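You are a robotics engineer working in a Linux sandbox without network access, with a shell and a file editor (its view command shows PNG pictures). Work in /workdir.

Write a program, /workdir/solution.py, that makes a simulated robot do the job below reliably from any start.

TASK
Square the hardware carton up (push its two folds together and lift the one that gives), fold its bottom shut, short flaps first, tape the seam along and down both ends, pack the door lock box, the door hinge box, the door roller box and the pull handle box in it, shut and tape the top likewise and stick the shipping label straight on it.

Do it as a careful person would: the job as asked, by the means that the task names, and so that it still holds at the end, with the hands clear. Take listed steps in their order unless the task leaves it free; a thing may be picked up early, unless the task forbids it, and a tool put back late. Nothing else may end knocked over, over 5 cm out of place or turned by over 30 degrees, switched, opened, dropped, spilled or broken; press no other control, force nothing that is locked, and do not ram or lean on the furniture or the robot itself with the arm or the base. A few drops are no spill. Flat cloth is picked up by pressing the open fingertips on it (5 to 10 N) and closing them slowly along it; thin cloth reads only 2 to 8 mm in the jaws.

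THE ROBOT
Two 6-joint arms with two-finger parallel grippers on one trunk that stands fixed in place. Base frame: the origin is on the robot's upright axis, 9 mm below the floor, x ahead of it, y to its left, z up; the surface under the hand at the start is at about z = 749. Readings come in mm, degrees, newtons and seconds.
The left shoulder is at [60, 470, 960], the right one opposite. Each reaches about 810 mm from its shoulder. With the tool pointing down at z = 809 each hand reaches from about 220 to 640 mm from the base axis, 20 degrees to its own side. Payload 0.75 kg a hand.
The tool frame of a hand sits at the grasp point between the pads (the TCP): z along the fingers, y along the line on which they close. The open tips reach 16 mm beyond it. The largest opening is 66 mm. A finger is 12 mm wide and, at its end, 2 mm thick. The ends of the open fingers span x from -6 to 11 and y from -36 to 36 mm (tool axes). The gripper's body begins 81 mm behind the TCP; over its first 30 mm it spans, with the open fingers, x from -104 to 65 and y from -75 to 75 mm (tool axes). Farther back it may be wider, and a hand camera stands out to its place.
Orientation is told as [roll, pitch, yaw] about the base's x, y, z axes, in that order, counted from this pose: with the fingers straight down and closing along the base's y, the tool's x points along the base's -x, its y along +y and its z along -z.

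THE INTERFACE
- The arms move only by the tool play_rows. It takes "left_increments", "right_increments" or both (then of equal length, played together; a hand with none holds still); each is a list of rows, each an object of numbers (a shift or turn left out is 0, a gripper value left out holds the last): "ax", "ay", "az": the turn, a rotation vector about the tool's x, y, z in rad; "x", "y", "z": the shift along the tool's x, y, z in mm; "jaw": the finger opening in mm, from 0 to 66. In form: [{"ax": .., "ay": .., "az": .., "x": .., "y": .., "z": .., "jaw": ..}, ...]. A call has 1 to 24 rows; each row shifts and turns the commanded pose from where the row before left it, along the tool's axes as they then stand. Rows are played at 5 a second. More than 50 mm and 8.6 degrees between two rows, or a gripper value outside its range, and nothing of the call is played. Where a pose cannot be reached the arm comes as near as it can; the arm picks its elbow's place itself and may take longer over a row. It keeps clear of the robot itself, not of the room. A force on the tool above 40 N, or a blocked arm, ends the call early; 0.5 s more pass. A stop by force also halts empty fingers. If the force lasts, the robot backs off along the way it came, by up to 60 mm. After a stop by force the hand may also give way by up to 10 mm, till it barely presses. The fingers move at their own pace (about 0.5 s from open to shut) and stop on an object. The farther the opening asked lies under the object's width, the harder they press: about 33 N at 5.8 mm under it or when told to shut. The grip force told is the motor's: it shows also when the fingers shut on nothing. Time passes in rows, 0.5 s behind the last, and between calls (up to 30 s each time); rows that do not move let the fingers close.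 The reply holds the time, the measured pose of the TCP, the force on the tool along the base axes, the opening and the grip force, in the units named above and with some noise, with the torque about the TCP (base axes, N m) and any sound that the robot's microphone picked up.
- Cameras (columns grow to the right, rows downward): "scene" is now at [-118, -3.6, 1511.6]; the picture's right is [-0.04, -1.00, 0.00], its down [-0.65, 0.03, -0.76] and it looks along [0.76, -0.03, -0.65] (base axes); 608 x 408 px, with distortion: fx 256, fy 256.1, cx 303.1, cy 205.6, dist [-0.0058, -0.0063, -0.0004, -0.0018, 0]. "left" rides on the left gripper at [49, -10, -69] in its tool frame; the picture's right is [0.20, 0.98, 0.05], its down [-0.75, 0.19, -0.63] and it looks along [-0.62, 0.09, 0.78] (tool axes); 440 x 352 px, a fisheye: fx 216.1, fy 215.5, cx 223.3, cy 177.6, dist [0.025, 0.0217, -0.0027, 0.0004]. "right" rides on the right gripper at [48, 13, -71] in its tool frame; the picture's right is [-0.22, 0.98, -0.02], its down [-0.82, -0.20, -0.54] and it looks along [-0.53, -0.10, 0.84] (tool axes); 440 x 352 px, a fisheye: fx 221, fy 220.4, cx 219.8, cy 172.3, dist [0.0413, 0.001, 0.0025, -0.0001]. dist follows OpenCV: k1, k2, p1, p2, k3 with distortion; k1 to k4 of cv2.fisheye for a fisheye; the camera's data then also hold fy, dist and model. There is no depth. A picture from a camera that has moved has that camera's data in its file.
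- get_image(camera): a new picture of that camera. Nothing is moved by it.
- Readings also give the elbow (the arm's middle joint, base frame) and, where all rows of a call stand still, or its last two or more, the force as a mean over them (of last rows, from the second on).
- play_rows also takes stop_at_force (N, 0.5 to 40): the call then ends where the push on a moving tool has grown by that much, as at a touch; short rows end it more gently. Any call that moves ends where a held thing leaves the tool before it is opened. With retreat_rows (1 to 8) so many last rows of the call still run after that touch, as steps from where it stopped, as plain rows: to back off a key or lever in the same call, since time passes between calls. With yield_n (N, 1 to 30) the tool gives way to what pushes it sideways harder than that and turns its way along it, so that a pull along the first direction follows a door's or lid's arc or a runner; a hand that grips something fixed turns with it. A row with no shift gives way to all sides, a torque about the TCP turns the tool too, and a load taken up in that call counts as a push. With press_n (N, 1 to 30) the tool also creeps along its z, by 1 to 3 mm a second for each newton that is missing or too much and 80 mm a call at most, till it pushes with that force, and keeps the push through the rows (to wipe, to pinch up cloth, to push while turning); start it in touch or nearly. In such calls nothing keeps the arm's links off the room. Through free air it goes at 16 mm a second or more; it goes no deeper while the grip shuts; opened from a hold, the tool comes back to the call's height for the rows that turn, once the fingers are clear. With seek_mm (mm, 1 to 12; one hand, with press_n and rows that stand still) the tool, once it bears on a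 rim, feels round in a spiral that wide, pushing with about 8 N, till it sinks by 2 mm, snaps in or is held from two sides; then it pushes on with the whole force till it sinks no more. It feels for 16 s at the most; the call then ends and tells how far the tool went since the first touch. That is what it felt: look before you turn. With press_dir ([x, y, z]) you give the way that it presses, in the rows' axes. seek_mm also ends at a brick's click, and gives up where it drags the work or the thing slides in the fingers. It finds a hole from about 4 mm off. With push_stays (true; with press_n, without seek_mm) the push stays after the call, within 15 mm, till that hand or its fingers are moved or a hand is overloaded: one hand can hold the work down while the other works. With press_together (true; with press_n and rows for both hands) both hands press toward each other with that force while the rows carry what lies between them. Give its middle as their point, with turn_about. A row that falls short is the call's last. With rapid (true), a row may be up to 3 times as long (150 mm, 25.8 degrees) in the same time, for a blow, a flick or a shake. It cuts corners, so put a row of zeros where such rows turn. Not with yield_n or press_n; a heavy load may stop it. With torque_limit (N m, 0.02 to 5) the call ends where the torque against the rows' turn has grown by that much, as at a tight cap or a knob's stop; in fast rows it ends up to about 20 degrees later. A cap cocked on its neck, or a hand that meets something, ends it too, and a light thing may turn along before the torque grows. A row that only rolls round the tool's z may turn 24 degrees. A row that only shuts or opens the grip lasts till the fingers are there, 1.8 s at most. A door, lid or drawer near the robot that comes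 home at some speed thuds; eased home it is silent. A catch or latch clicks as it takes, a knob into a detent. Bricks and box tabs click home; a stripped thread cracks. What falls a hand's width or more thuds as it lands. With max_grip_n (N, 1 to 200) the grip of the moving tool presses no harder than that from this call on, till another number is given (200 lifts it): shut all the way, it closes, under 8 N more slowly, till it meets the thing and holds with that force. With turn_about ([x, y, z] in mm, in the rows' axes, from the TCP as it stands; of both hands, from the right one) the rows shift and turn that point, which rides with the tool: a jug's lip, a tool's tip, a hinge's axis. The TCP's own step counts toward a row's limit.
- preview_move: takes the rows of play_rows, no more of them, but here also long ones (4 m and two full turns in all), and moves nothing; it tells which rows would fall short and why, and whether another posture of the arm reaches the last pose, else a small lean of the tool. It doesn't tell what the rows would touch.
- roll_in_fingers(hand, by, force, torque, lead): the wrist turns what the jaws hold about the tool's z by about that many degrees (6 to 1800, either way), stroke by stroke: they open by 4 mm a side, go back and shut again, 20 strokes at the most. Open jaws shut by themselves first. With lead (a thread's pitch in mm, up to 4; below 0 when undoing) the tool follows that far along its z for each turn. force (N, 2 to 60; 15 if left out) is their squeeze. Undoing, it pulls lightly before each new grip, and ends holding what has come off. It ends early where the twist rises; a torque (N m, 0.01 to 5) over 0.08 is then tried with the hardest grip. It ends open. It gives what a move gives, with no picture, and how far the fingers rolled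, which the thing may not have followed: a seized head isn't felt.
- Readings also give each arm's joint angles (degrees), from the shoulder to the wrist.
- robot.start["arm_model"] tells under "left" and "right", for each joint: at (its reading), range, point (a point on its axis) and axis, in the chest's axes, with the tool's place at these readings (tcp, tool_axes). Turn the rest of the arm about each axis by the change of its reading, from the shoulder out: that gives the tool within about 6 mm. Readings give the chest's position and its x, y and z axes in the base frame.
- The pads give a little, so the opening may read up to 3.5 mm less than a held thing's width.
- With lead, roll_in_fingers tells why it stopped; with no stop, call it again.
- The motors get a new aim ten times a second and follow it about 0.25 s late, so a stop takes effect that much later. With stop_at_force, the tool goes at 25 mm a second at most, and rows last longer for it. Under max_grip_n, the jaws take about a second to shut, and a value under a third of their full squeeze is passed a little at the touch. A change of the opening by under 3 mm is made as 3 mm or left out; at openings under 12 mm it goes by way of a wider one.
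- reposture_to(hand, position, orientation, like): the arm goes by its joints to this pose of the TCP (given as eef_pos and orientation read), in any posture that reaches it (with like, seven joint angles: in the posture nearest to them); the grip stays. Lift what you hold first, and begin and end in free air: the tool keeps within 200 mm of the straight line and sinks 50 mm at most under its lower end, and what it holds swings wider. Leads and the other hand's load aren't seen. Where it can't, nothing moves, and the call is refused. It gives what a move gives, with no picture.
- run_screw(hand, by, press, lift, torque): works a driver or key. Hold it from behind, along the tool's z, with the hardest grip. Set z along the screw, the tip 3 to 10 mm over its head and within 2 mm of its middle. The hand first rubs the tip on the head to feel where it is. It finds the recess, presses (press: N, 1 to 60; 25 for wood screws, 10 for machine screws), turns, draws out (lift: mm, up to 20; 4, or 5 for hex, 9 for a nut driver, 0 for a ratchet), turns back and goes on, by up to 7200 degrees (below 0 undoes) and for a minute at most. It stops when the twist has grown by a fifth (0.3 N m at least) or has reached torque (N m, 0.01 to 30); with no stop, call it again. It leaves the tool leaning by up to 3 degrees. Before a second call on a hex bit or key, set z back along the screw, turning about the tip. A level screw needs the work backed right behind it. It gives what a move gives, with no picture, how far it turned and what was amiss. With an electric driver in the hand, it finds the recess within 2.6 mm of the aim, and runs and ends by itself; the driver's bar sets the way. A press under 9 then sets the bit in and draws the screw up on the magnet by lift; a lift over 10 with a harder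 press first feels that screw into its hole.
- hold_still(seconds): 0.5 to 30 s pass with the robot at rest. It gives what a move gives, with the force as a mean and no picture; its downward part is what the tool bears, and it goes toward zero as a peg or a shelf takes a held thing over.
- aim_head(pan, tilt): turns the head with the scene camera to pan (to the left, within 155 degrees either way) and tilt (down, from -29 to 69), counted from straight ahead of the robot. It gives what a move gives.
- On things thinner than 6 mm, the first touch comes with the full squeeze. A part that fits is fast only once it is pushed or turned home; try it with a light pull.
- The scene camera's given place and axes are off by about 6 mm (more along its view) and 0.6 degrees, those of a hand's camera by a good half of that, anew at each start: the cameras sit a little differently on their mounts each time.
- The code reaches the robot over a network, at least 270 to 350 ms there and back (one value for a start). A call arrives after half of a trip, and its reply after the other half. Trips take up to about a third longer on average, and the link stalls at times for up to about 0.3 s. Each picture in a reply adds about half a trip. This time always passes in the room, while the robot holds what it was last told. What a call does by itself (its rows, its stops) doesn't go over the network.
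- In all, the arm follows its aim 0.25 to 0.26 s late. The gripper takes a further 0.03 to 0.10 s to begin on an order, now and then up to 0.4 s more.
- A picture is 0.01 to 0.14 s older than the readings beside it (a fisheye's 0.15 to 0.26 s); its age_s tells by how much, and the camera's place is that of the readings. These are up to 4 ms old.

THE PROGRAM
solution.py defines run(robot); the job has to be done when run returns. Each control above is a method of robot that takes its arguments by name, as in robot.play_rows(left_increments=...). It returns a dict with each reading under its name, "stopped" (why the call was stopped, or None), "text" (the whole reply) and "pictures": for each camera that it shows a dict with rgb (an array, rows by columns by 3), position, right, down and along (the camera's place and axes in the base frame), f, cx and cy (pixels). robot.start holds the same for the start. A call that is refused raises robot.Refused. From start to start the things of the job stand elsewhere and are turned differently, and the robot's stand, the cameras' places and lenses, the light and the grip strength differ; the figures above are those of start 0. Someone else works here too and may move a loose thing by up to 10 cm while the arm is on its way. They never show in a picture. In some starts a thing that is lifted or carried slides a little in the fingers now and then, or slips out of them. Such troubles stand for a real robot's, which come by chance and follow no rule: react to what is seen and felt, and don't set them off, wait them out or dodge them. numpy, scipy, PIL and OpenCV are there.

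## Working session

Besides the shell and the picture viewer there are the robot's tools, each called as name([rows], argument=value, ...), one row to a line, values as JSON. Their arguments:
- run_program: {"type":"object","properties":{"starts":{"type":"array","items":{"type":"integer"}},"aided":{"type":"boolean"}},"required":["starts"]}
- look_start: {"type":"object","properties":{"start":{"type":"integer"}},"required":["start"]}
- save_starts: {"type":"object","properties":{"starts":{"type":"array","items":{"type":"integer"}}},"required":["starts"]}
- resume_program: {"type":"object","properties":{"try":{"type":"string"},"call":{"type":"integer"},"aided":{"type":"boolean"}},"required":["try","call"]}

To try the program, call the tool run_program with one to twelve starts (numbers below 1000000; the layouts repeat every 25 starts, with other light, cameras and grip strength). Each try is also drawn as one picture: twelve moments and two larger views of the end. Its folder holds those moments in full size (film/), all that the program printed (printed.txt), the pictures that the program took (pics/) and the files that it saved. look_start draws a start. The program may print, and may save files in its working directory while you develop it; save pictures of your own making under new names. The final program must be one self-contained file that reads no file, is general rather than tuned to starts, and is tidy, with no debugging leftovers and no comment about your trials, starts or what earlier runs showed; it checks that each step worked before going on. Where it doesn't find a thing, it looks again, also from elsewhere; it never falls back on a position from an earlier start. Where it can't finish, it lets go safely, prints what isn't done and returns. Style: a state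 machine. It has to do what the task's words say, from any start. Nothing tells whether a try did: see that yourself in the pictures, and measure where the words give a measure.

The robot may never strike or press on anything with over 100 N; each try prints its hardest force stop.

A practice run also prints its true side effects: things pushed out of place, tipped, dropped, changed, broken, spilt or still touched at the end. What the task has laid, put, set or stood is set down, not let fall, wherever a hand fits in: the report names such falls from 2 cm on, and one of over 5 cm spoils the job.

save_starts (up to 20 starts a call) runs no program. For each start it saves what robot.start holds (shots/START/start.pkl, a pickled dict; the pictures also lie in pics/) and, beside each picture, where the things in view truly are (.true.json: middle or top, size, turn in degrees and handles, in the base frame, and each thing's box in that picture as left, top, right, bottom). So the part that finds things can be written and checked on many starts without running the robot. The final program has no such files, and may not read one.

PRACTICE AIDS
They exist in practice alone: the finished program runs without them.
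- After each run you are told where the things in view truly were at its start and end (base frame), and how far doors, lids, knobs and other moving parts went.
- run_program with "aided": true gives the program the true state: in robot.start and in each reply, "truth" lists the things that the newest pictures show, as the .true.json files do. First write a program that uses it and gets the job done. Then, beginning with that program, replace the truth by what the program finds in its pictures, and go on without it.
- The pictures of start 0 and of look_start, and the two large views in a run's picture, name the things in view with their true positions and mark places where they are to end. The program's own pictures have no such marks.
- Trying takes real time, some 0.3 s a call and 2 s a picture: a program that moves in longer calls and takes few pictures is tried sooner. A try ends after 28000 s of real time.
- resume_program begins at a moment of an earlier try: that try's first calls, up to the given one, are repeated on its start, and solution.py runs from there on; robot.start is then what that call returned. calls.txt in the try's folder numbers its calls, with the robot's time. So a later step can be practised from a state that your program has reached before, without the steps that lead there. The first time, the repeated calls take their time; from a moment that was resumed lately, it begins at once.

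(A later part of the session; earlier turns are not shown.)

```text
truly, at the start (base frame, mm): hardware carton middle [399.0, 18.0, 751.0], turned -87.0 degrees; door lock box middle [693.0, 240.0, 769.0], turned 177.0 degrees; hardware carton inside top [354.0, 15.0, 828.0], turned -87.0 degrees; door hinge box middle [576.0, 241.0, 765.0], turned 81.0 degrees; door roller box middle [345.0, 280.0, 770.0], turned -104.0 degrees; pull handle box middle [482.0, 303.0, 764.0], turned 116.0 degrees; shipping label middle [639.0, -331.0, 825.0], turned -88.0 degrees; hardware carton back bottom flap middle [317.0, -136.0, 760.0], turned to 0.0 degrees (shut 90.0, open 0.0); hardware carton back wall middle [406.0, -132.0, 760.0], turned to 178.0 degrees (shut 90.0, open 0.0); hardware carton front bottom flap middle [310.0, 13.0, 751.0], turned to 0.0 degrees (shut 90.0, open 0.0); hardware carton left bottom flap middle [312.0, 44.0, 758.0], turned to 0.0 degrees (shut 90.0, open 0.0); hardware carton left wall middle [397.0, 48.0, 758.0], turned to 2.0 degrees (shut 90.0, open 0.0); hardware carton back top flap middle [494.0, -128.0, 760.0], turned to 0.0 degrees (shut 90.0, open 0.0); hardware carton front top flap middle [487.0, 22.0, 751.0], turned to 0.0 degrees (shut 90.0, open 0.0); hardware carton left top flap middle [482.0, 52.0, 758.0], turned to 0.0 degrees (shut 90.0, open 0.0)
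truly, at the end (base frame, mm): hardware carton middle [316.0, -79.0, 802.0], turned 149.0 degrees; hardware carton inside top [356.0, -13.0, 757.0], turned 149.0 degrees; shipping label middle [333.0, -40.0, 854.0], turned -119.0 degrees; red tape gun middle [599.0, -497.0, 779.0], turned 11.0 degrees; label feeder middle [666.0, -330.0, 787.0], turned -88.0 degrees; hardware carton front top flap middle [336.0, -46.0, 852.0], turned to 90.2 degrees (shut 90.0, open 0.0); hardware carton left top flap middle [412.0, -47.0, 849.0], turned to 89.9 degrees (shut 90.0, open 0.0); hardware carton left wall middle [446.0, -66.0, 802.0], turned to 88.3 degrees (shut 90.0, open 0.0); hardware carton back wall middle [391.0, 56.0, 802.0], turned to 91.7 degrees (shut 90.0, open 0.0); hardware carton back top flap middle [372.0, 23.0, 852.0], turned to 90.2 degrees (shut 90.0, open 0.0); hardware carton right top flap middle [295.0, 24.0, 849.0], turned to 89.9 degrees (shut 90.0, open 0.0)
truly, parts that move: hardware carton back bottom flap turns from 90 (shut) to 0 (open) degrees: 0 at the start, -1.4 to 90.3 on the way, 90 at the end; hardware carton back wall turns from 90 (shut) to 0 (open) degrees: 178 at the start, 45.8 to 178 on the way, 91.7 at the end; hardware carton front bottom flap turns from 90 (shut) to 0 (open) degrees: 0 at the start, -1.5 to 90.3 on the way, 90 at the end; hardware carton left bottom flap turns from 90 (shut) to 0 (open) degrees: 0 at the start, 0 to 101.9 on the way, 89.7 at the end; hardware carton left wall turns from 90 (shut) to 0 (open) degrees: 2 at the start, 2 to 134.2 on the way, 88.3 at the end; hardware carton back top flap turns from 90 (shut) to 0 (open) degrees: 0 at the start, -49.8 to 90.3 on the way, 90.2 at the end;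 hardware carton front top flap turns from 90 (shut) to 0 (open) degrees: 0 at the start, -49.2 to 90.3 on the way, 90.2 at the end; hardware carton left top flap turns from 90 (shut) to 0 (open) degrees: 0 at the start, 0 to 142 on the way, 89.9 at the end
The label is 0.3 degrees off the seam's line.
The job is done.

start 310: the program ran to its end; ended at 1150 s after 469 calls; force stops 0; side effects: none; picture: runs/138_start310/film.png
truly, at the start (base frame, mm): door lock box middle [397.0, 265.0, 748.0], turned 88.0 degrees; hardware carton inside top [384.0, 48.0, 810.0], turned -118.0 degrees; door hinge box middle [592.0, 95.0, 746.0], turned 115.0 degrees; door roller box middle [508.0, 221.0, 749.0], turned 148.0 degrees; pull handle box middle [255.0, 223.0, 745.0], turned -40.0 degrees; shipping label middle [454.0, -318.0, 807.0], turned -61.0 degrees; hardware carton back wall middle [354.0, -106.0, 742.0], turned to 178.0 degrees (shut 90.0, open 0.0); hardware carton back bottom flap middle [276.0, -65.0, 742.0], turned to 0.0 degrees (shut 90.0, open 0.0); hardware carton back top flap middle [433.0, -147.0, 742.0], turned to 0.0 degrees (shut 90.0, open 0.0); hardware carton front bottom flap middle [345.0, 68.0, 733.0], turned to 0.0 degrees (shut 90.0, open 0.0); hardware carton left wall middle [437.0, 54.0, 740.0], turned to 2.0 degrees (shut 90.0, open 0.0); hardware carton front top flap middle [502.0, -14.0, 733.0], turned to 0.0 degrees (shut 90.0, open 0.0); label feeder middle [477.0, -305.0, 769.0], turned -61.0 degrees; hardware carton left bottom flap middle [362.0, 93.0, 740.0], turned to 0.0 degrees (shut 90.0, open 0.0); hardware carton left top flap middle [513.0, 15.0, 740.0], turned to 0.0 degrees (shut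 90.0, open 0.0); leaflet middle [728.0, -166.0, 864.0], turned -97.0 degrees
truly, at the end (base frame, mm): hardware carton middle [369.0, -36.0, 784.0], turned 150.0 degrees; shipping label middle [392.0, 1.0, 837.0], turned -119.0 degrees; red tape gun middle [464.0, -433.0, 759.0], turned -50.0 degrees; label feeder middle [477.0, -305.0, 769.0], turned -61.0 degrees; hardware carton right top flap middle [346.0, 67.0, 831.0], turned to 89.9 degrees (shut 90.0, open 0.0); hardware carton back wall middle [440.0, 100.0, 784.0], turned to 92.5 degrees (shut 90.0, open 0.0); hardware carton back top flap middle [421.0, 67.0, 834.0], turned to 90.2 degrees (shut 90.0, open 0.0); hardware carton right wall middle [312.0, 85.0, 784.0], turned to 87.5 degrees (shut 90.0, open 0.0)
truly, parts that move: hardware carton back wall turns from 90 (shut) to 0 (open) degrees: 178 at the start, 45 to 178 on the way, 92.5 at the end; hardware carton back bottom flap turns from 90 (shut) to 0 (open) degrees: 0 at the start, -0.4 to 90.3 on the way, 90 at the end; hardware carton back top flap turns from 90 (shut) to 0 (open) degrees: 0 at the start, -51.1 to 90.3 on the way, 90.2 at the end; hardware carton front bottom flap turns from 90 (shut) to 0 (open) degrees: 0 at the start, 0 to 90.3 on the way, 90.2 at the end; hardware carton left wall turns from 90 (shut) to 0 (open) degrees: 2 at the start, 2 to 135 on the way, 87.5 at the end; hardware carton front top flap turns from 90 (shut) to 0 (open) degrees: 0 at the start, -52.8 to 90.3 on the way, 90.3 at the end; hardware carton left bottom flap turns from 90 (shut) to 0 (open) degrees: 0 at the start, 0 to 105.4 on the way, 89.7 at the end; hardware carton left top flap turns from 90 (shut) to 0 (open) degrees: 0 at the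 start, 0 to 146.7 on the way, 90 at the end
Setback in put_gun_back: stopped in row 4 (right hand): the held thing left the tool; the commanded pose is now the measured one
The label is 0.7 degrees off the seam's line.
The job is done.

start 312: the program ran to its end; ended at 1187 s after 516 calls; force stops 0; side effects: none; picture: runs/138_start312/film.png
truly, at the start (base frame, mm): door lock box middle [512.0, 333.0, 752.0], turned 121.0 degrees; hardware carton inside top [447.0, 76.0, 814.0], turned -176.0 degrees; door hinge box middle [468.0, 240.0, 750.0], turned -30.0 degrees; door roller box middle [250.0, 337.0, 753.0], turned -87.0 degrees; pull handle box middle [359.0, 246.0, 749.0], turned 104.0 degrees; shipping label middle [497.0, -287.0, 811.0], turned -68.0 degrees; hardware carton back top flap middle [307.0, -67.0, 746.0], turned to 0.0 degrees (shut 90.0, open 0.0); hardware carton back wall middle [301.0, 21.0, 746.0], turned to 178.0 degrees (shut 90.0, open 0.0); hardware carton front top flap middle [456.0, -57.0, 737.0], turned to 0.0 degrees (shut 90.0, open 0.0); hardware carton left top flap middle [486.0, -51.0, 744.0], turned to 0.0 degrees (shut 90.0, open 0.0); hardware carton back bottom flap middle [295.0, 110.0, 746.0], turned to 0.0 degrees (shut 90.0, open 0.0); hardware carton left wall middle [480.0, 34.0, 744.0], turned to 2.0 degrees (shut 90.0, open 0.0); hardware carton front bottom flap middle [444.0, 120.0, 737.0], turned to 0.0 degrees (shut 90.0, open 0.0); hardware carton left bottom flap middle [474.0, 119.0, 744.0], turned to 0.0 degrees (shut 90.0, open 0.0); label feeder middle [521.0, -277.0, 773.0], turned -68.0 degrees; leaflet middle [740.0, -106.0, 868.0], turned -96.0 degrees
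truly, at the end (base frame, mm): hardware carton middle [332.0, -35.0, 788.0], turned 148.0 degrees; shipping label middle [349.0, 2.0, 840.0], turned -121.0 degrees; red tape gun middle [456.0, -484.0, 764.0], turned -22.0 degrees; label feeder middle [521.0, -277.0, 773.0], turned -68.0 degrees; hardware carton right top flap middle [314.0, 68.0, 835.0], turned to 89.9 degrees (shut 90.0, open 0.0); hardware carton back wall middle [411.0, 97.0, 788.0], turned to 91.3 degrees (shut 90.0, open 0.0); hardware carton back top flap middle [391.0, 65.0, 838.0], turned to 90.2 degrees (shut 90.0, open 0.0); hardware carton right wall middle [281.0, 88.0, 788.0], turned to 88.7 degrees (shut 90.0, open 0.0)
truly, parts that move: hardware carton back top flap turns from 90 (shut) to 0 (open) degrees: 0 at the start, -50.6 to 90.3 on the way, 90.2 at the end; hardware carton back wall turns from 90 (shut) to 0 (open) degrees: 178 at the start, 45 to 178 on the way, 91.3 at the end; hardware carton front top flap turns from 90 (shut) to 0 (open) degrees: 0 at the start, -51.3 to 90.3 on the way, 90.3 at the end; hardware carton left top flap turns from 90 (shut) to 0 (open) degrees: 0 at the start, 0 to 146.8 on the way, 90 at the end; hardware carton back bottom flap turns from 90 (shut) to 0 (open) degrees: 0 at the start, -1.2 to 90.3 on the way, 90.2 at the end; hardware carton left wall turns from 90 (shut) to 0 (open) degrees: 2 at the start, 2 to 135 on the way, 88.7 at the end; hardware carton front bottom flap turns from 90 (shut) to 0 (open) degrees: 0 at the start, 0 to 90.3 on the way, 90 at the end; hardware carton left bottom flap turns from 90 (shut) to 0 (open) degrees: 0 at the start, 0 to 101.7 on the way, 89.7 at the end
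Setback in take_gun: stopped in row 6 (right hand): the held thing left the tool; the commanded pose is now the measured one
The label is 0.2 degrees off the seam's line.
The job is done.

start 313: the program ran to its end; ended at 1108 s after 470 calls; force stops 0; side effects: none; picture: runs/138_start313/film.png
truly, at the start (base frame, mm): door lock box middle [640.0, 269.0, 767.0], turned -22.0 degrees; hardware carton inside top [412.0, 33.0, 828.0], turned -99.0 degrees; door hinge box middle [646.0, 86.0, 764.0], turned -88.0 degrees; door roller box middle [470.0, 232.0, 768.0], turned -98.0 degrees; pull handle box middle [317.0, 213.0, 763.0], turned 124.0 degrees; shipping label middle [586.0, -340.0, 824.0], turned -86.0 degrees; hardware carton back bottom flap middle [345.0, -108.0, 760.0], turned to 0.0 degrees (shut 90.0, open 0.0); hardware carton back wall middle [432.0, -122.0, 760.0], turned to 178.0 degrees (shut 90.0, open 0.0); hardware carton front bottom flap middle [369.0, 40.0, 751.0], turned to 0.0 degrees (shut 90.0, open 0.0); hardware carton left bottom flap middle [378.0, 69.0, 758.0], turned to 0.0 degrees (shut 90.0, open 0.0); hardware carton left wall middle [461.0, 55.0, 758.0], turned to 2.0 degrees (shut 90.0, open 0.0); hardware carton back top flap middle [520.0, -137.0, 760.0], turned to 0.0 degrees (shut 90.0, open 0.0); hardware carton front top flap middle [544.0, 11.0, 751.0], turned to 0.0 degrees (shut 90.0, open 0.0); hardware carton left top flap middle [545.0, 41.0, 758.0], turned to 0.0 degrees (shut 90.0, open 0.0); label feeder middle [612.0, -338.0, 787.0], turned -86.0 degrees
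truly, at the end (base frame, mm): hardware carton middle [334.0, -62.0, 802.0], turned 146.0 degrees; shipping label middle [355.0, -23.0, 854.0], turned -122.0 degrees; red tape gun middle [501.0, -494.0, 778.0], turned -52.0 degrees; label feeder middle [612.0, -338.0, 787.0], turned -86.0 degrees; hardware carton right top flap middle [318.0, 43.0, 848.0], turned to 89.9 degrees (shut 90.0, open 0.0); hardware carton back wall middle [415.0, 69.0, 802.0], turned to 91.9 degrees (shut 90.0, open 0.0); hardware carton right wall middle [286.0, 63.0, 802.0], turned to 88.1 degrees (shut 90.0, open 0.0); hardware carton back top flap middle [394.0, 37.0, 852.0], turned to 90.2 degrees (shut 90.0, open 0.0); hardware carton front top flap middle [355.0, -30.0, 852.0], turned to 90.3 degrees (shut 90.0, open 0.0); hardware carton left top flap middle [431.0, -35.0, 848.0], turned to 89.9 degrees (shut 90.0, open 0.0)
truly, parts that move: hardware carton back bottom flap turns from 90 (shut) to 0 (open) degrees: 0 at the start, -1.5 to 90.3 on the way, 90.1 at the end; hardware carton back wall turns from 90 (shut) to 0 (open) degrees: 178 at the start, 45 to 178 on the way, 91.9 at the end; hardware carton front bottom flap turns from 90 (shut) to 0 (open) degrees: 0 at the start, -1.2 to 90.3 on the way, 90 at the end; hardware carton left bottom flap turns from 90 (shut) to 0 (open) degrees: 0 at the start, 0 to 103.9 on the way, 89.7 at the end; hardware carton left wall turns from 90 (shut) to 0 (open) degrees: 2 at the start, 2 to 135 on the way, 88.1 at the end; hardware carton back top flap turns from 90 (shut) to 0 (open) degrees: 0 at the start, -50.1 to 90.3 on the way, 90.2 at the end; hardware carton front top flap turns from 90 (shut) to 0 (open) degrees: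 0 at the start, -52.3 to 90.3 on the way, 90.3 at the end; hardware carton left top flap turns from 90 (shut) to 0 (open) degrees: 0 at the start, 0 to 147.9 on the way, 89.9 at the end
The label is 0.5 degrees off the seam's line.
The job is done.

start 314: the program ran to its end; ended at 1073 s after 444 calls; force stops 0; side effects: none; picture: runs/138_start314/film.png
truly, at the start (base frame, mm): hardware carton middle [389.0, 129.0, 747.0], turned -86.0 degrees; door lock box middle [673.0, 380.0, 765.0], turned -101.0 degrees; hardware carton inside top [345.0, 126.0, 824.0], turned -86.0 degrees; door hinge box middle [380.0, 326.0, 762.0], turned 84.0 degrees; door roller box middle [310.0, 403.0, 766.0], turned -126.0 degrees; pull handle box middle [612.0, 161.0, 761.0], turned -146.0 degrees; shipping label middle [582.0, -216.0, 821.0], turned -84.0 degrees; hardware carton back bottom flap middle [312.0, -27.0, 757.0], turned to 0.0 degrees (shut 90.0, open 0.0); hardware carton back wall middle [400.0, -20.0, 757.0], turned to 178.0 degrees (shut 90.0, open 0.0); hardware carton back top flap middle [489.0, -14.0, 757.0], turned to 0.0 degrees (shut 90.0, open 0.0); hardware carton front bottom flap middle [301.0, 123.0, 747.0], turned to 0.0 degrees (shut 90.0, open 0.0); hardware carton left bottom flap middle [302.0, 153.0, 754.0], turned to 0.0 degrees (shut 90.0, open 0.0); hardware carton left wall middle [387.0, 159.0, 754.0], turned to 2.0 degrees (shut 90.0, open 0.0); hardware carton front top flap middle [478.0, 136.0, 747.0], turned to 0.0 degrees (shut 90.0, open 0.0); hardware carton left top flap middle [472.0, 165.0, 754.0], turned to 0.0 degrees (shut 90.0, open 0.0); label feeder middle [608.0, -213.0, 783.0], turned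 -84.0 degrees
truly, at the end (base frame, mm): hardware carton middle [338.0, -82.0, 798.0], turned 154.0 degrees; hardware carton inside top [371.0, -13.0, 753.0], turned 154.0 degrees; shipping label middle [356.0, -43.0, 851.0], turned -115.0 degrees; red tape gun middle [440.0, -426.0, 775.0], turned -16.0 degrees; label feeder middle [609.0, -213.0, 783.0], turned -84.0 degrees; hardware carton front top flap middle [354.0, -47.0, 849.0], turned to 90.2 degrees (shut 90.0, open 0.0); hardware carton back wall middle [399.0, 59.0, 798.0], turned to 92.5 degrees (shut 90.0, open 0.0); hardware carton left top flap middle [430.0, -43.0, 845.0], turned to 89.9 degrees (shut 90.0, open 0.0); hardware carton back top flap middle [383.0, 25.0, 849.0], turned to 90.2 degrees (shut 90.0, open 0.0); hardware carton right top flap middle [307.0, 20.0, 845.0], turned to 89.9 degrees (shut 90.0, open 0.0)
truly, parts that move: hardware carton back bottom flap turns from 90 (shut) to 0 (open) degrees: 0 at the start, -0.8 to 90.3 on the way, 90.2 at the end; hardware carton back wall turns from 90 (shut) to 0 (open) degrees: 178 at the start, 45 to 178 on the way, 92.5 at the end; hardware carton back top flap turns from 90 (shut) to 0 (open) degrees: 0 at the start, -51.8 to 90.3 on the way, 90.2 at the end; hardware carton front bottom flap turns from 90 (shut) to 0 (open) degrees: 0 at the start, -1.3 to 90.3 on the way, 90.2 at the end; hardware carton left bottom flap turns from 90 (shut) to 0 (open) degrees: 0 at the start, 0 to 103.2 on the way, 89.7 at the end; hardware carton left wall turns from 90 (shut) to 0 (open) degrees: 2 at the start, 2 to 135 on the way, 87.5 at the end; hardware carton front top flap turns from 90 (shut) to 0 (open) degrees: 0 at the start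, -50.7 to 90.3 on the way, 90.2 at the end; hardware carton left top flap turns from 90 (shut) to 0 (open) degrees: 0 at the start, 0 to 146.2 on the way, 89.9 at the end
The label is 0.2 degrees off the seam's line.
The job is done.

start 315: the program ran to its end; ended at 1087 s after 454 calls; force stops 0; side effects: none; picture: runs/138_start315/film.png
truly, at the start (base frame, mm): hardware carton middle [409.0, -17.0, 742.0], turned -93.0 degrees; door lock box middle [533.0, 214.0, 758.0], turned -46.0 degrees; hardware carton inside top [365.0, -15.0, 818.0], turned -93.0 degrees; door hinge box middle [650.0, -85.0, 755.0], turned -104.0 degrees; door roller box middle [548.0, 345.0, 759.0], turned -171.0 degrees; pull handle box middle [418.0, 341.0, 754.0], turned 86.0 degrees; shipping label middle [640.0, -219.0, 815.0], turned -99.0 degrees; hardware carton left bottom flap middle [326.0, 17.0, 748.0], turned to 0.0 degrees (shut 90.0, open 0.0); hardware carton left wall middle [411.0, 13.0, 748.0], turned to 2.0 degrees (shut 90.0, open 0.0); hardware carton front bottom flap middle [321.0, -13.0, 742.0], turned to 0.0 degrees (shut 90.0, open 0.0); hardware carton left top flap middle [495.0, 9.0, 748.0], turned to 0.0 degrees (shut 90.0, open 0.0); hardware carton front top flap middle [498.0, -21.0, 742.0], turned to 0.0 degrees (shut 90.0, open 0.0); red tape gun middle [554.0, -475.0, 769.0], turned 82.0 degrees; hardware carton back bottom flap middle [314.0, -163.0, 751.0], turned to 0.0 degrees (shut 90.0, open 0.0)
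truly, at the end (base frame, mm): hardware carton middle [347.0, -93.0, 792.0], turned 152.0 degrees; hardware carton inside top [382.0, -25.0, 748.0], turned 152.0 degrees; shipping label middle [361.0, -54.0, 845.0], turned -117.0 degrees; red tape gun middle [555.0, -464.0, 769.0], turned 82.0 degrees; hardware carton front top flap middle [364.0, -59.0, 843.0], turned to 90.2 degrees (shut 90.0, open 0.0); hardware carton left top flap middle [442.0, -57.0, 839.0], turned to 89.9 degrees (shut 90.0, open 0.0); hardware carton left wall middle [476.0, -74.0, 792.0], turned to 88.8 degrees (shut 90.0, open 0.0); hardware carton back wall middle [416.0, 44.0, 792.0], turned to 91.2 degrees (shut 90.0, open 0.0)
truly, parts that move: hardware carton left bottom flap turns from 90 (shut) to 0 (open) degrees: 0 at the start, 0 to 101.7 on the way, 89.7 at the end; hardware carton left wall turns from 90 (shut) to 0 (open) degrees: 2 at the start, 2 to 135 on the way, 88.8 at the end; hardware carton front bottom flap turns from 90 (shut) to 0 (open) degrees: 0 at the start, 0 to 90.3 on the way, 90.1 at the end; hardware carton left top flap turns from 90 (shut) to 0 (open) degrees: 0 at the start, 0 to 141 on the way, 89.9 at the end; hardware carton front top flap turns from 90 (shut) to 0 (open) degrees: 0 at the start, -50.2 to 90.3 on the way, 90.2 at the end; hardware carton back bottom flap turns from 90 (shut) to 0 (open) degrees: 0 at the start, -0.6 to 90.3 on the way, 90.2 at the end; hardware carton right wall turns from 90 (shut) to 0 (open) degrees: 2 at the start, 2 to 135 on the way, 88.8 at the end; hardware carton right bottom flap turns from 90 (shut) to 0 (open) degrees: -0 at the start, -0 to 145.3 on the way, 89.7 at the end
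The label is 1.4 degrees off the seam's line.
The job is done.

start 316: the program ran to its end; ended at 1151 s after 470 calls; force stops 0; side effects: none; picture: runs/138_start316/film.png
truly, at the start (base frame, mm): hardware carton middle [384.0, 85.0, 737.0], turned -112.0 degrees; door lock box middle [504.0, 335.0, 754.0], turned 42.0 degrees; hardware carton inside top [343.0, 102.0, 813.0], turned -112.0 degrees; door hinge box middle [644.0, 256.0, 751.0], turned -153.0 degrees; door roller box middle [353.0, 406.0, 755.0], turned -172.0 degrees; pull handle box middle [337.0, 298.0, 750.0], turned -109.0 degrees; shipping label middle [459.0, -271.0, 810.0], turned -87.0 degrees; hardware carton back wall middle [328.0, -54.0, 746.0], turned to 178.0 degrees (shut 90.0, open 0.0); hardware carton back top flap middle [410.0, -87.0, 746.0], turned to 0.0 degrees (shut 90.0, open 0.0); hardware carton back bottom flap middle [246.0, -21.0, 746.0], turned to 0.0 degrees (shut 90.0, open 0.0); hardware carton left wall middle [396.0, 113.0, 743.0], turned to 2.0 degrees (shut 90.0, open 0.0); hardware carton front top flap middle [467.0, 52.0, 737.0], turned to 0.0 degrees (shut 90.0, open 0.0); hardware carton left top flap middle [474.0, 81.0, 743.0], turned to 0.0 degrees (shut 90.0, open 0.0); hardware carton front bottom flap middle [302.0, 118.0, 737.0], turned to 0.0 degrees (shut 90.0, open 0.0); hardware carton left bottom flap middle [317.0, 145.0, 743.0], turned to 0.0 degrees (shut 90.0, open 0.0); label feeder middle [485.0, -270.0, 772.0], turned -87.0 degrees
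truly, at the end (base frame, mm): hardware carton middle [352.0, -38.0, 787.0], turned 147.0 degrees; hardware carton inside top [394.0, 26.0, 743.0], turned 147.0 degrees; shipping label middle [378.0, -1.0, 840.0], turned -122.0 degrees; red tape gun middle [386.0, -432.0, 764.0], turned 14.0 degrees; label feeder middle [485.0, -270.0, 772.0], turned -87.0 degrees; hardware carton right top flap middle [336.0, 65.0, 834.0], turned to 89.9 degrees (shut 90.0, open 0.0); hardware carton right wall middle [304.0, 85.0, 787.0], turned to 89.2 degrees (shut 90.0, open 0.0); hardware carton back wall middle [434.0, 91.0, 787.0], turned to 90.8 degrees (shut 90.0, open 0.0); hardware carton back top flap middle [413.0, 59.0, 838.0], turned to 90.2 degrees (shut 90.0, open 0.0)
truly, parts that move: hardware carton back wall turns from 90 (shut) to 0 (open) degrees: 178 at the start, 45 to 178 on the way, 90.8 at the end; hardware carton back top flap turns from 90 (shut) to 0 (open) degrees: 0 at the start, -51.9 to 90.3 on the way, 90.2 at the end; hardware carton back bottom flap turns from 90 (shut) to 0 (open) degrees: 0 at the start, -0.5 to 90.3 on the way, 90 at the end; hardware carton left wall turns from 90 (shut) to 0 (open) degrees: 2 at the start, 2 to 135 on the way, 89.1 at the end; hardware carton front top flap turns from 90 (shut) to 0 (open) degrees: 0 at the start, -53 to 90.3 on the way, 90.3 at the end; hardware carton left top flap turns from 90 (shut) to 0 (open) degrees: 0 at the start, 0 to 145.4 on the way, 90 at the end; hardware carton front bottom flap turns from 90 (shut) to 0 (open) degrees: 0 at the start, 0 to 90.3 on the way, 90 at the end; hardware carton left bottom flap turns from 90 (shut) to 0 (open) degrees: 0 at the start, 0 to 105.3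 on the way, 89.7 at the end
The label is 0.4 degrees off the seam's line.
The job is done.

start 318: the program ran to its end; ended at 449 s after 248 calls; force stops 0; side effects: none; picture: runs/138_start318/film.png
truly, at the start (base frame, mm): hardware carton middle [320.0, 0.0, 733.0], turned -92.0 degrees; door lock box middle [562.0, 281.0, 748.0], turned -80.0 degrees; hardware carton inside top [276.0, 2.0, 810.0], turned -92.0 degrees; door hinge box middle [438.0, 234.0, 745.0], turned 158.0 degrees; door roller box middle [588.0, 69.0, 749.0], turned -110.0 degrees; pull handle box middle [330.0, 262.0, 744.0], turned -49.0 degrees; shipping label middle [587.0, -270.0, 806.0], turned -83.0 degrees; hardware carton left top flap middle [406.0, 27.0, 740.0], turned to 0.0 degrees (shut 90.0, open 0.0); hardware carton left wall middle [321.0, 30.0, 740.0], turned to 2.0 degrees (shut 90.0, open 0.0); hardware carton back wall middle [315.0, -150.0, 742.0], turned to 178.0 degrees (shut 90.0, open 0.0); hardware carton back bottom flap middle [226.0, -146.0, 742.0], turned to 0.0 degrees (shut 90.0, open 0.0); hardware carton front top flap middle [409.0, -3.0, 733.0], turned to 0.0 degrees (shut 90.0, open 0.0); hardware carton front bottom flap middle [232.0, 3.0, 733.0], turned to 0.0 degrees (shut 90.0, open 0.0); hardware carton left bottom flap middle [237.0, 33.0, 740.0], turned to 0.0 degrees (shut 90.0, open 0.0); hardware carton back top flap middle [404.0, -153.0, 742.0], turned to 0.0 degrees (shut 90.0, open 0.0)
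truly, at the end (base frame, mm): door lock box middle [417.0, 350.0, 748.0], turned -90.0 degrees; hardware carton inside top [451.0, 79.0, 810.0], turned -94.0 degrees; door hinge box middle [320.0, 350.0, 745.0], turned 90.0 degrees; door roller box middle [417.0, 467.0, 749.0], turned -90.0 degrees; pull handle box middle [500.0, 349.0, 744.0], turned -91.0 degrees; shipping label middle [587.0, -270.0, 806.0], turned -83.0 degrees; red tape gun middle [557.0, -483.0, 760.0], turned -74.0 degrees; label feeder middle [613.0, -267.0, 769.0], turned -83.0 degrees; hardware carton left bottom flap middle [413.0, 112.0, 740.0], turned to 0.0 degrees (shut 90.0, open 0.0); hardware carton right bottom flap middle [398.0, -97.0, 736.0], turned to -0.0 degrees (shut 90.0, open 0.0); hardware carton right wall middle [482.0, -104.0, 736.0], turned to 2.0 degrees (shut 90.0, open 0.0)
truly, parts that move: hardware carton left top flap turns from 90 (shut) to 0 (open) degrees: 0 at the start, 0 to 0 on the way, 0 at the end; hardware carton left wall turns from 90 (shut) to 0 (open) degrees: 2 at the start, 2 to 2 on the way, 2 at the end; hardware carton back wall turns from 90 (shut) to 0 (open) degrees: 178 at the start, 178 to 178 on the way, 178 at the end; hardware carton back bottom flap turns from 90 (shut) to 0 (open) degrees: 0 at the start, 0 to 0 on the way, 0 at the end; hardware carton front top flap turns from 90 (shut) to 0 (open) degrees: 0 at the start, 0 to 0.1 on the way, 0.1 at the end; hardware carton front bottom flap turns from 90 (shut) to 0 (open) degrees: 0 at the start, 0 to 0.1 on the way, 0.1 at the end; hardware carton left bottom flap turns from 90 (shut) to 0 (open) degrees: 0 at the start, 0 to 0 on the way, 0 at the end; hardware carton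 back top flap turns from 90 (shut) to 0 (open) degrees: 0 at the start, 0 to 0 on the way, 0 at the end
Not done: square up the carton; shut and tape the bottom; pack the boxes; shut and tape the top; stick on the label

start 322: the program ran to its end; ended at 1135 s after 491 calls; force stops 0; side effects: none; picture: runs/138_start322/film.png
truly, at the start (base frame, mm): hardware carton middle [412.0, 68.0, 746.0], turned -112.0 degrees; door lock box middle [597.0, 30.0, 763.0], turned -99.0 degrees; hardware carton inside top [371.0, 85.0, 823.0], turned -112.0 degrees; door hinge box middle [463.0, 272.0, 760.0], turned -91.0 degrees; door roller box middle [360.0, 269.0, 765.0], turned -92.0 degrees; pull handle box middle [287.0, 254.0, 759.0], turned -95.0 degrees; shipping label middle [492.0, -264.0, 820.0], turned -90.0 degrees; hardware carton back wall middle [355.0, -70.0, 755.0], turned to 178.0 degrees (shut 90.0, open 0.0); hardware carton back bottom flap middle [273.0, -36.0, 755.0], turned to 0.0 degrees (shut 90.0, open 0.0); hardware carton back top flap middle [437.0, -104.0, 755.0], turned to 0.0 degrees (shut 90.0, open 0.0); hardware carton front bottom flap middle [330.0, 102.0, 746.0], turned to 0.0 degrees (shut 90.0, open 0.0); hardware carton left wall middle [423.0, 96.0, 753.0], turned to 2.0 degrees (shut 90.0, open 0.0); hardware carton front top flap middle [494.0, 35.0, 746.0], turned to 0.0 degrees (shut 90.0, open 0.0); hardware carton left bottom flap middle [345.0, 129.0, 753.0], turned to 0.0 degrees (shut 90.0, open 0.0); hardware carton left top flap middle [502.0, 64.0, 753.0], turned to 0.0 degrees (shut 90.0, open 0.0); label feeder middle [518.0, -264.0, 782.0], turned -90.0 degrees
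truly, at the end (base frame, mm): hardware carton middle [353.0, -86.0, 797.0], turned 149.0 degrees; hardware carton inside top [394.0, -20.0, 752.0], turned 149.0 degrees; shipping label middle [373.0, -48.0, 849.0], turned -119.0 degrees; red tape gun middle [442.0, -498.0, 773.0], turned -45.0 degrees; label feeder middle [518.0, -264.0, 782.0], turned -90.0 degrees; hardware carton front top flap middle [373.0, -53.0, 847.0], turned to 90.3 degrees (shut 90.0, open 0.0); hardware carton left top flap middle [449.0, -56.0, 844.0], turned to 89.9 degrees (shut 90.0, open 0.0); hardware carton left wall middle [482.0, -74.0, 797.0], turned to 87.5 degrees (shut 90.0, open 0.0); hardware carton right top flap middle [333.0, 18.0, 844.0], turned to 89.9 degrees (shut 90.0, open 0.0); hardware carton back wall middle [428.0, 48.0, 797.0], turned to 92.5 degrees (shut 90.0, open 0.0)
truly, parts that move: hardware carton back wall turns from 90 (shut) to 0 (open) degrees: 178 at the start, 45.2 to 178 on the way, 92.5 at the end; hardware carton back bottom flap turns from 90 (shut) to 0 (open) degrees: 0 at the start, -0.5 to 90.3 on the way, 90.2 at the end; hardware carton back top flap turns from 90 (shut) to 0 (open) degrees: 0 at the start, -48.9 to 90.3 on the way, 90.2 at the end; hardware carton front bottom flap turns from 90 (shut) to 0 (open) degrees: 0 at the start, 0 to 90.3 on the way, 90 at the end; hardware carton left wall turns from 90 (shut) to 0 (open) degrees: 2 at the start, 2 to 134.8 on the way, 87.5 at the end; hardware carton front top flap turns from 90 (shut) to 0 (open) degrees: 0 at the start, -51.8 to 90.3 on the way, 90.3 at the end; hardware carton left bottom flap turns from 90 (shut) to 0 (open) degrees: 0 at the start, 0 to 103.8 on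 the way, 89.7 at the end; hardware carton left top flap turns from 90 (shut) to 0 (open) degrees: 0 at the start, 0 to 144.8 on the way, 89.9 at the end
The label is 2.0 degrees off the seam's line.
The job is done.
```

View /workdir/runs/138_start318/film.png

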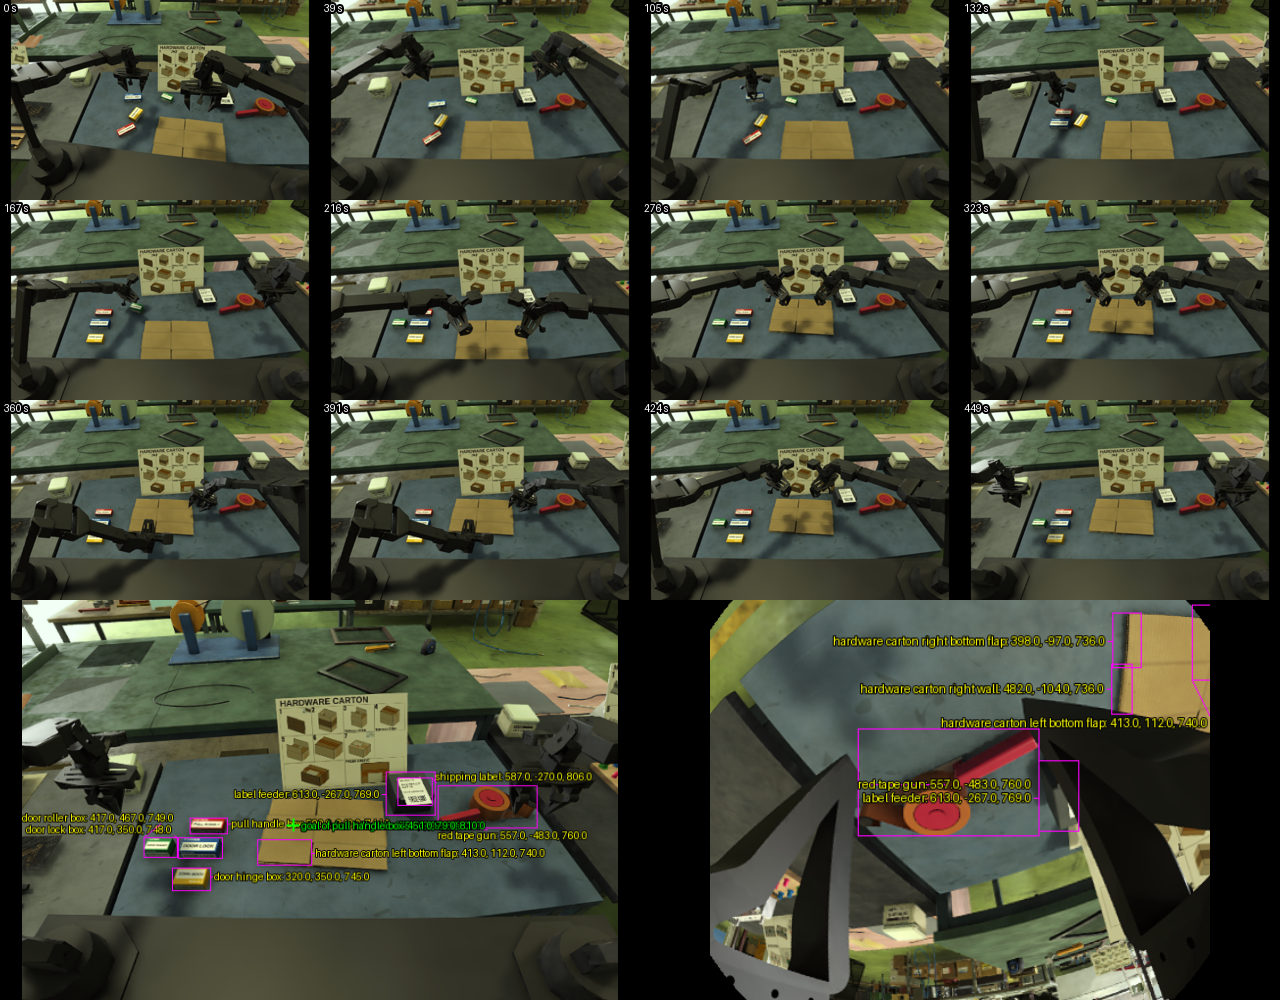

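```bash
cd /workdir && sed -n '143,246p' src/g_job.py; sed -n '/def slide_flat/,/def stand_up/p' src/g_job.py;  sed -n '150,248p' runs/138_start318/calls.txt | awk '{printf "%s:%d%s ", $1,$2,substr($4,1,1)}'
```

```text
    # ---- getting ready

    def calibrate(self):
        body, views = self.body, []
        aside = 4 * self.setbacks["calibrate"]
        body.call("aim_head", pan=aside, tilt=45)
        for hand in HANDS:
            body.anchor(hand)
        for posture in CALIBRATION_POSTURES:
            body.swing({hand: body.between(hand, [vec(posture[0] + aside, *posture[1:]) * vec(side, 1, 1, side, 1, side)])
                        for hand, side in SIDES.items()}, 0)
            views += body.look(*HANDS)
        views += body.look(SCENE)
        if calibrate(views, body.arms, body.mounts) < 800:
            raise Setback("the pictures do not fit together")
        self.scene = Scene()
        self.scene.survey(views)
        return "plan_work_place"

    def plan_work_place(self):
        scene, fixed = self.scene, [*self.scene.fixtures(), self.scene.gun_block()]

        def margin(place):
            return min(self.margin(paths, fixed, carried) for paths, carried in all_work(place))

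        places = [Spot(BEST_PLACE.p + (x, y, scene.bench), BEST_PLACE.yaw + turn)
                  for x in (-16, -8, 0, 10, 20) for y in (-15, 0, 15, 30) for turn in (-3, 0, 4, 8)]
        place = self.work_place = first_good(sorted(places, key=BEST_PLACE.raised(scene.bench).apart), margin, 10)
        points = np.vstack([swept(aims, carried) for paths, carried in all_work(place) for aims in paths.values()])
        self.work_room = np.r_[points[points[:, 2] < scene.bench + 60], Block(place, 340, 300, 0).footprint()]
        return "plan_squaring"

    def flat_along(self, way):
        stops = [self.scene.flat, *way]
        return [flat_block(a.toward(b, t)) for a, b in zip(stops, stops[1:])
                for t in np.linspace(0, 1, 2 + int(a.apart(b, 220) / 30))]

    def needed_room(self, way):
        """Points on the bench that the carton and the hands pass over."""
        goal = way[-1]
        blocks = [*self.flat_along(way)[1:], Block(Spot(goal.at(10, 0, 0), goal.yaw), 490, 270, 0),
                  Block(Spot(goal.at(-52, -160, 0), goal.yaw), 90, 130, 0)]
        return np.vstack([self.work_room, *(block.footprint() for block in blocks)])

    def in_the_way(self, way):
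        room = self.needed_room(way)
        return [name for name, box in self.scene.boxes.items() if clearance(room, [box]) < 6]

    def plan_squaring(self):
        scene, flat, fixed = self.scene, self.scene.flat, [self.scene.gun_block(), *self.scene.fixtures()]

        def effort(goal):
            return (norm(goal.p - flat.p) / 2 + abs(wrap(goal.yaw - flat.yaw)) + abs(goal.p[1]) / 2
                    + 80 * len(self.in_the_way([goal])) + 200 * sum(goal.apart(place) < 25 for place in self.bad_places))

        def room(way):
            """The carton is to keep clear of each thing, or at least to come no nearer to it than it is."""
            gaps = np.array([[clearance(block.footprint(), [thing]) for thing in fixed[:-1]] for block in self.flat_along(way)])
            return min(gaps[-1].min() - 5, (gaps - np.minimum(gaps[0] - 2, 10)).min())

        def way_to(goal):
            detours = [vec(x, y, 0) for y in (30, 60, 90) for x in (0, -25, 25)]
            ways = [[goal], *([Spot(flat.p + d, flat.yaw), Spot(goal.p + d, goal.yaw), goal] for d in detours)]
            return first_good(ways, room, 0)

        def margin(goal):
            least = self.margin(joined(squaring(goal, 140)[:2]), fixed)
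            return least - 100 if least < -5 else min(least, 8) + 3 * min(0, room(way_to(goal)))

        goals = [Spot(vec(x, y, scene.bench), yaw) for x in range(420, 515, 10) for y in range(-60, 130, 15)
                 for yaw in range(-134, -85, 6)]
        self.flat_way = way_to(first_good(sorted(goals, key=effort), margin, 8))
        return "make_room"

    def make_room(self):
        """Moves the boxes that are in the way, or that the left hand could not take for packing."""
        self.recover_box()
        boxes = self.scene.boxes
        names = [name for name in self.in_the_way(self.flat_way) if self.parkings[name] < 2]
        names += [name for name in boxes if not self.plan_grip(name)]
        if not names:
            return "slide_flat"
        self.move_box(max(names, key=lambda name: boxes[name].spot.p[1]))
        return "make_room"

    # ---- boxes

    def plan_grip(self, name, tilts=(0,), depth=GRIP_DEPTH):
        """The left hand's grip for taking a box, as upright as reach and room allow, if there is one."""
        box, others = self.scene.boxes[name], self.scene.obstacles(name, "bench")
        outward, grips = heading_of(box.spot.p - self.body.arms[LEFT].shoulder), []
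        for tilt, turn in itertools.product(tilts, (0, 180)):
            along = pointing(outward, 90 - tilt)[:, 2]
            camera_side = unit(np.cross(level(outward + wrap(box.spot.yaw - outward, 180) + turn + 90), along))
            closing = np.cross(along, camera_side)
            if abs(closing[2]) < sin(9):
                grips.append(Grip(name, np.c_[camera_side, closing, along], depth))

        def margin(grip):
            return self.margin({LEFT: [gripping(box, grip.R, depth, box.width + 8, back) for back in (70, 0)]}, others)

        grip = first_good(grips, margin, 3)
        return grip if margin(grip) >= 0 else None
    def slide_flat(self):
        scene, way, before = self.scene, self.flat_way, self.scene.flat
        flat = self.locate(scene.find_flat, before.p, pitch=55)
        if flat.apart(before) > 30:
            return "plan_squaring"
        while norm(way[0].p - flat.p) < 12 and abs(wrap(way[0].yaw - flat.yaw)) < 4:
            if len(way) == 1:
                return "square"
            way.pop(0)
        stop = flat.toward(way[0], 35 / max(35, abs(wrap(way[0].yaw - flat.yaw))))
        paths = {hand: self.easiest(hand, (sliding(flat, stop, hand, pitch) for pitch in (58, 68, 78, 48))) for hand in HANDS}
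        self.travel(paths)
        if self.has_moved(scene.find_flat, flat):
            return "plan_squaring"
        self.body.move(paths)
        scene.flat = stop
        return "slide_flat"

    def square(self):
        body, scene, flat = self.body, self.scene, self.scene.flat
        take, bend, leave = squaring(flat, self.overbend)
        self.travel(take, bend, leave)
        if not scene.tube and self.has_moved(scene.find_flat, flat):
            return "plan_squaring"
        scene.flat, scene.tube = flat, scene.on_bench(flat, -WIDTH / 2)
        body.move(take, 80)
        body.move(bend)
        body.wait(8)
        body.move(leave)
        return "stand_up"

    def stand_up(self):
150:276g 151:277g 152:280p 153:283p 154:283g 155:284g 156:284g 157:290p 158:293p 159:293g 160:294g 161:295g 162:297p 163:299p 164:299g 165:300g 166:300g 167:303p 168:306p 169:307g 170:307g 171:308g 172:314p 173:316p 174:317g 175:317g 176:318g 177:321p 178:322p 179:322g 180:323g 181:323g 182:326p 183:330p 184:330g 185:330g 186:331g 187:344p 188:346p 189:347g 190:347g 191:348g 192:351p 193:352p 194:352g 195:353g 196:353g 197:356p 198:359p 199:360g 200:360g 201:361g 202:374p 203:377p 204:377g 205:378g 206:378g 207:381p 208:383p 209:383g 210:384g 211:384g 212:387p 213:390p 214:390g 215:391g 216:392g 217:398p 218:400p 219:401g 220:401g 221:402g 222:405p 223:406p 224:406g 225:407g 226:407g 227:410p 228:413p 229:414g 230:414g 231:415g 232:421p 233:423p 234:424g 235:424g 236:425g 237:428p 238:429p 239:429g 240:430g 241:430g 242:433p 243:437p 244:437g 245:437g 246:438g 247:445p 248:448p 
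```

```bash
cd /workdir && sed -n '96,200p' src/d_scene.py; ./mk until=stand_up away
```

```text
    def colour_map(self, colour, height, views):
        """How much each cell of the grid, at a height above the bench, looks like a colour."""
        grid = GRID + (self.bench + height) * UP
        weights = [np.minimum(1, 400 / np.linalg.norm(grid - view.p, axis=-1)) ** 2 for view in views]
        seen, known = sum(weight * np.array(self.shares(view, grid, colour)) for view, weight in zip(views, weights))
        return (seen + 0.01) / (known + 0.05)

    def search(self, name, looks, views, near=None, leeway=180, avoid=()):
        """The rough spot of a thing, and the views that show it best.

        It has one of several looks. Each is a list of marks: (colour, height, points).
        """
        free = self.inside_edge(GRID) > -20
        for block in avoid:
            free &= block.distance(GRID.reshape(-1, 3)).reshape(free.shape) >= 0
        matches = []
        for marks in looks:
            maps = [free * self.colour_map(colour, height, views) for colour, height, _ in marks]
            matches.append((marks, *best_match(maps, [points for *_, points in marks], near or Spot(None, 0), leeway)))
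        marks, cell, yaw, score = max(matches, key=lambda match: match[-1])
        if score < 0.3:
            raise Setback(f"the {name} is not to be seen")
        spot = Spot(GRID[cell] + self.bench * UP, yaw)
        shown = {view: math.prod(self.shares(view, spot.world(prism(points, height, height)), colour)[0].mean()
                                 for colour, height, points in marks) ** (1 / len(marks)) for view in views}
        good = [view for view in views if shown[view] > 0.4 * max(shown.values())]
        return spot, sorted(good, key=lambda view: norm(view.p - spot.p) / shown[view])[:7]

    def fit(self, shape, starts, spread, views, colour=None):
        """Fits a shape to the pictures: to a given colour, or else to the colours that it has in each picture.

        Of several starts, the first is the likeliest. The room beyond the bench may have any colour, so it counts less.
        """
        points = np.vstack([part for start in starts for part in shape(*start)])
        centre = (points.min(0) + points.max(0)) / 2
        sightings = [Sighting(view, centre, 25 + np.linalg.norm(points - centre, axis=1).max()) for view in views]
        for _ in range(1 if colour else 2):
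            for sighting in sightings:
                if colour:
                    sighting.weigh(self.palettes[sighting.view.camera].likeness(sighting.rgb, colour),
                                   np.where(self.inside_edge(sighting.ground(self.bench)) > -15, 1, 0.25))
                else:
                    sighting.learn_colours(shape(*starts[0]))
            fits, merits = zip(*(fit_outline(shape, start, spread, sightings) for start in starts))
            starts = [fits[np.argmax(merits * 0.98 ** np.arange(len(fits)))]]
        cover, evidence = np.array([(sighting.cover(shape(*starts[0])), sighting.evidence)
                                    for sighting in sightings]).swapaxes(0, 1)
        self.agreement = (cover * evidence > 0).sum() / (1 + (evidence > 0).sum() + (cover * evidence < 0).sum())
        return starts[0]

    def settle(self, shape, spots, views, colour=None, rise=0, more=(), spread=()):
        """Fits an upright shape. Returns its spot, which may be higher or lower by `rise`, and its other numbers."""
        points = np.vstack(shape(*more))
        middle = (points.min(0) + points.max(0)) / 2

        def placed(x, y, z, yaw, *numbers):
            return [Spot(vec(x, y, z), yaw).world(part - middle) for part in shape(*numbers)]

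        starts = [(*spot.world(middle), spot.yaw, *more) for spot in spots]
        x, y, z, yaw, *numbers = self.fit(placed, starts, (5, 5, rise, 3, *spread), views, colour)
        return Spot(Spot(vec(x, y, z), yaw).world(-middle), yaw), *numbers

    def survey(self, views):
        self.bench = self.bench or 745.0
        by_camera = {camera: [view for view in views if view.camera == camera] for camera in (*HANDS, SCENE)}
        self.palettes = {camera: Palette(own, self.bench) for camera, own in by_camera.items()}
        for _ in range(2):
            self.find_bench_edges(views)
            self.find_leaflet(views)
            self.bench = self.find_label(views, rise=5).p[2] - FEEDER_HEIGHT
        card = self.find_flat(views).world(prism(lattice(range(-150, 151, 15), range(-100, 101, 15)), 3, FLAT_HEIGHT))
        for camera, own in by_camera.items():
            self.palettes[camera].learn("card", colours_at(card, own))
        self.find_flat(views)
        self.find_gun(views)
        for name in BOXES:
            self.find_box(name, views)

    def find_bench_edges(self, views):
        bare = cv2.erode((self.colour_map("bench", 0, views) > 0.6).astype(np.uint8), np.ones((5, 5)))
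        _, areas = cv2.connectedComponents(bare)
        ahead = areas[(bare > 0) & (abs(GRID[..., 0] - 520) < 200) & (abs(GRID[..., 1]) < 430)]
        self.bench_edges = ConvexHull(GRID[np.isin(areas, ahead), :2]).equations

    def find_flat(self, views):
        marks = [("card", FLAT_HEIGHT, lattice(np.linspace(-172, 172, 9), np.linspace(-120, 120, 5)))]
        spot, views = self.search("carton", [marks], views, Spot(None, -180), 90)
        spot, = self.settle(lambda: [FLAT_SHAPE], [spot], views, "card")
        # The slot between the flaps of the upper layer tells which way round it lies.
        lines = np.array([[(x, y, FLAT_HEIGHT) for y in (*range(-120, -55, 8), *range(60, 125, 8))] for x in range(-37, -22)])
        self.flat = max((Spot(spot.p, wrap(spot.yaw + turn + 90) - 90) for turn in (0, 180)), key=lambda way: sum(
            np.ptp(np.median(rgb[..., 0], axis=1))
            for rgb, known in (view.sample(way.world(lines)) for view in views) if known.all()))
        return self.flat

    def find_tube(self, views):
        marks = [("card", height, lattice(shift + np.linspace(-100, 100, 4), (-120, 0, 120)))
                 for shift, height in ((-15, 6), (15, 140))]
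        spot, views = self.search("carton", [marks], views, self.tube, 45)
        self.tube, self.skew = self.settle(lying_shape, [self.tube, spot], views, "card", more=[-8], spread=[5])
        return self.tube

    def find_carton(self, views):
        """Finds the standing carton, how far it is out of square, and how far its upper flaps are folded."""
```

run_program(starts=[318], aided=true)

```text
start 318: the program ran to its end; ended at 451 s after 249 calls; force stops 0; side effects: none; picture: runs/139_start318/film.png
truly, at the start (base frame, mm): hardware carton middle [320.0, 0.0, 733.0], turned -92.0 degrees; door lock box middle [562.0, 281.0, 748.0], turned -80.0 degrees; hardware carton inside top [276.0, 2.0, 810.0], turned -92.0 degrees; door hinge box middle [438.0, 234.0, 745.0], turned 158.0 degrees; door roller box middle [588.0, 69.0, 749.0], turned -110.0 degrees; pull handle box middle [330.0, 262.0, 744.0], turned -49.0 degrees; shipping label middle [587.0, -270.0, 806.0], turned -83.0 degrees; hardware carton left top flap middle [406.0, 27.0, 740.0], turned to 0.0 degrees (shut 90.0, open 0.0); hardware carton left wall middle [321.0, 30.0, 740.0], turned to 2.0 degrees (shut 90.0, open 0.0); hardware carton back wall middle [315.0, -150.0, 742.0], turned to 178.0 degrees (shut 90.0, open 0.0); hardware carton back bottom flap middle [226.0, -146.0, 742.0], turned to 0.0 degrees (shut 90.0, open 0.0); hardware carton front top flap middle [409.0, -3.0, 733.0], turned to 0.0 degrees (shut 90.0, open 0.0); hardware carton front bottom flap middle [232.0, 3.0, 733.0], turned to 0.0 degrees (shut 90.0, open 0.0); hardware carton left bottom flap middle [237.0, 33.0, 740.0], turned to 0.0 degrees (shut 90.0, open 0.0); hardware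 carton back top flap middle [404.0, -153.0, 742.0], turned to 0.0 degrees (shut 90.0, open 0.0)
truly, at the end (base frame, mm): hardware carton inside top [450.0, 78.0, 810.0], turned -93.0 degrees; red tape gun middle [557.0, -483.0, 760.0], turned -74.0 degrees; label feeder middle [613.0, -267.0, 769.0], turned -83.0 degrees; hardware carton left bottom flap middle [412.0, 111.0, 740.0], turned to 0.0 degrees (shut 90.0, open 0.0); hardware carton right bottom flap middle [399.0, -99.0, 736.0], turned to -0.0 degrees (shut 90.0, open 0.0)
truly, parts that move: hardware carton left top flap turns from 90 (shut) to 0 (open) degrees: 0 at the start, 0 to 0 on the way, 0 at the end; hardware carton left wall turns from 90 (shut) to 0 (open) degrees: 2 at the start, 2 to 2 on the way, 2 at the end; hardware carton back wall turns from 90 (shut) to 0 (open) degrees: 178 at the start, 178 to 178 on the way, 178 at the end; hardware carton back bottom flap turns from 90 (shut) to 0 (open) degrees: 0 at the start, 0 to 0 on the way, 0 at the end; hardware carton front top flap turns from 90 (shut) to 0 (open) degrees: 0 at the start, 0 to 0.1 on the way, 0.1 at the end; hardware carton front bottom flap turns from 90 (shut) to 0 (open) degrees: 0 at the start, 0 to 0.1 on the way, 0.1 at the end; hardware carton left bottom flap turns from 90 (shut) to 0 (open) degrees: 0 at the start, 0 to 0 on the way, 0 at the end; hardware carton back top flap turns from 90 (shut) to 0 (open) degrees: 0 at the start, 0 to 0 on the way, 0 at the end
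```

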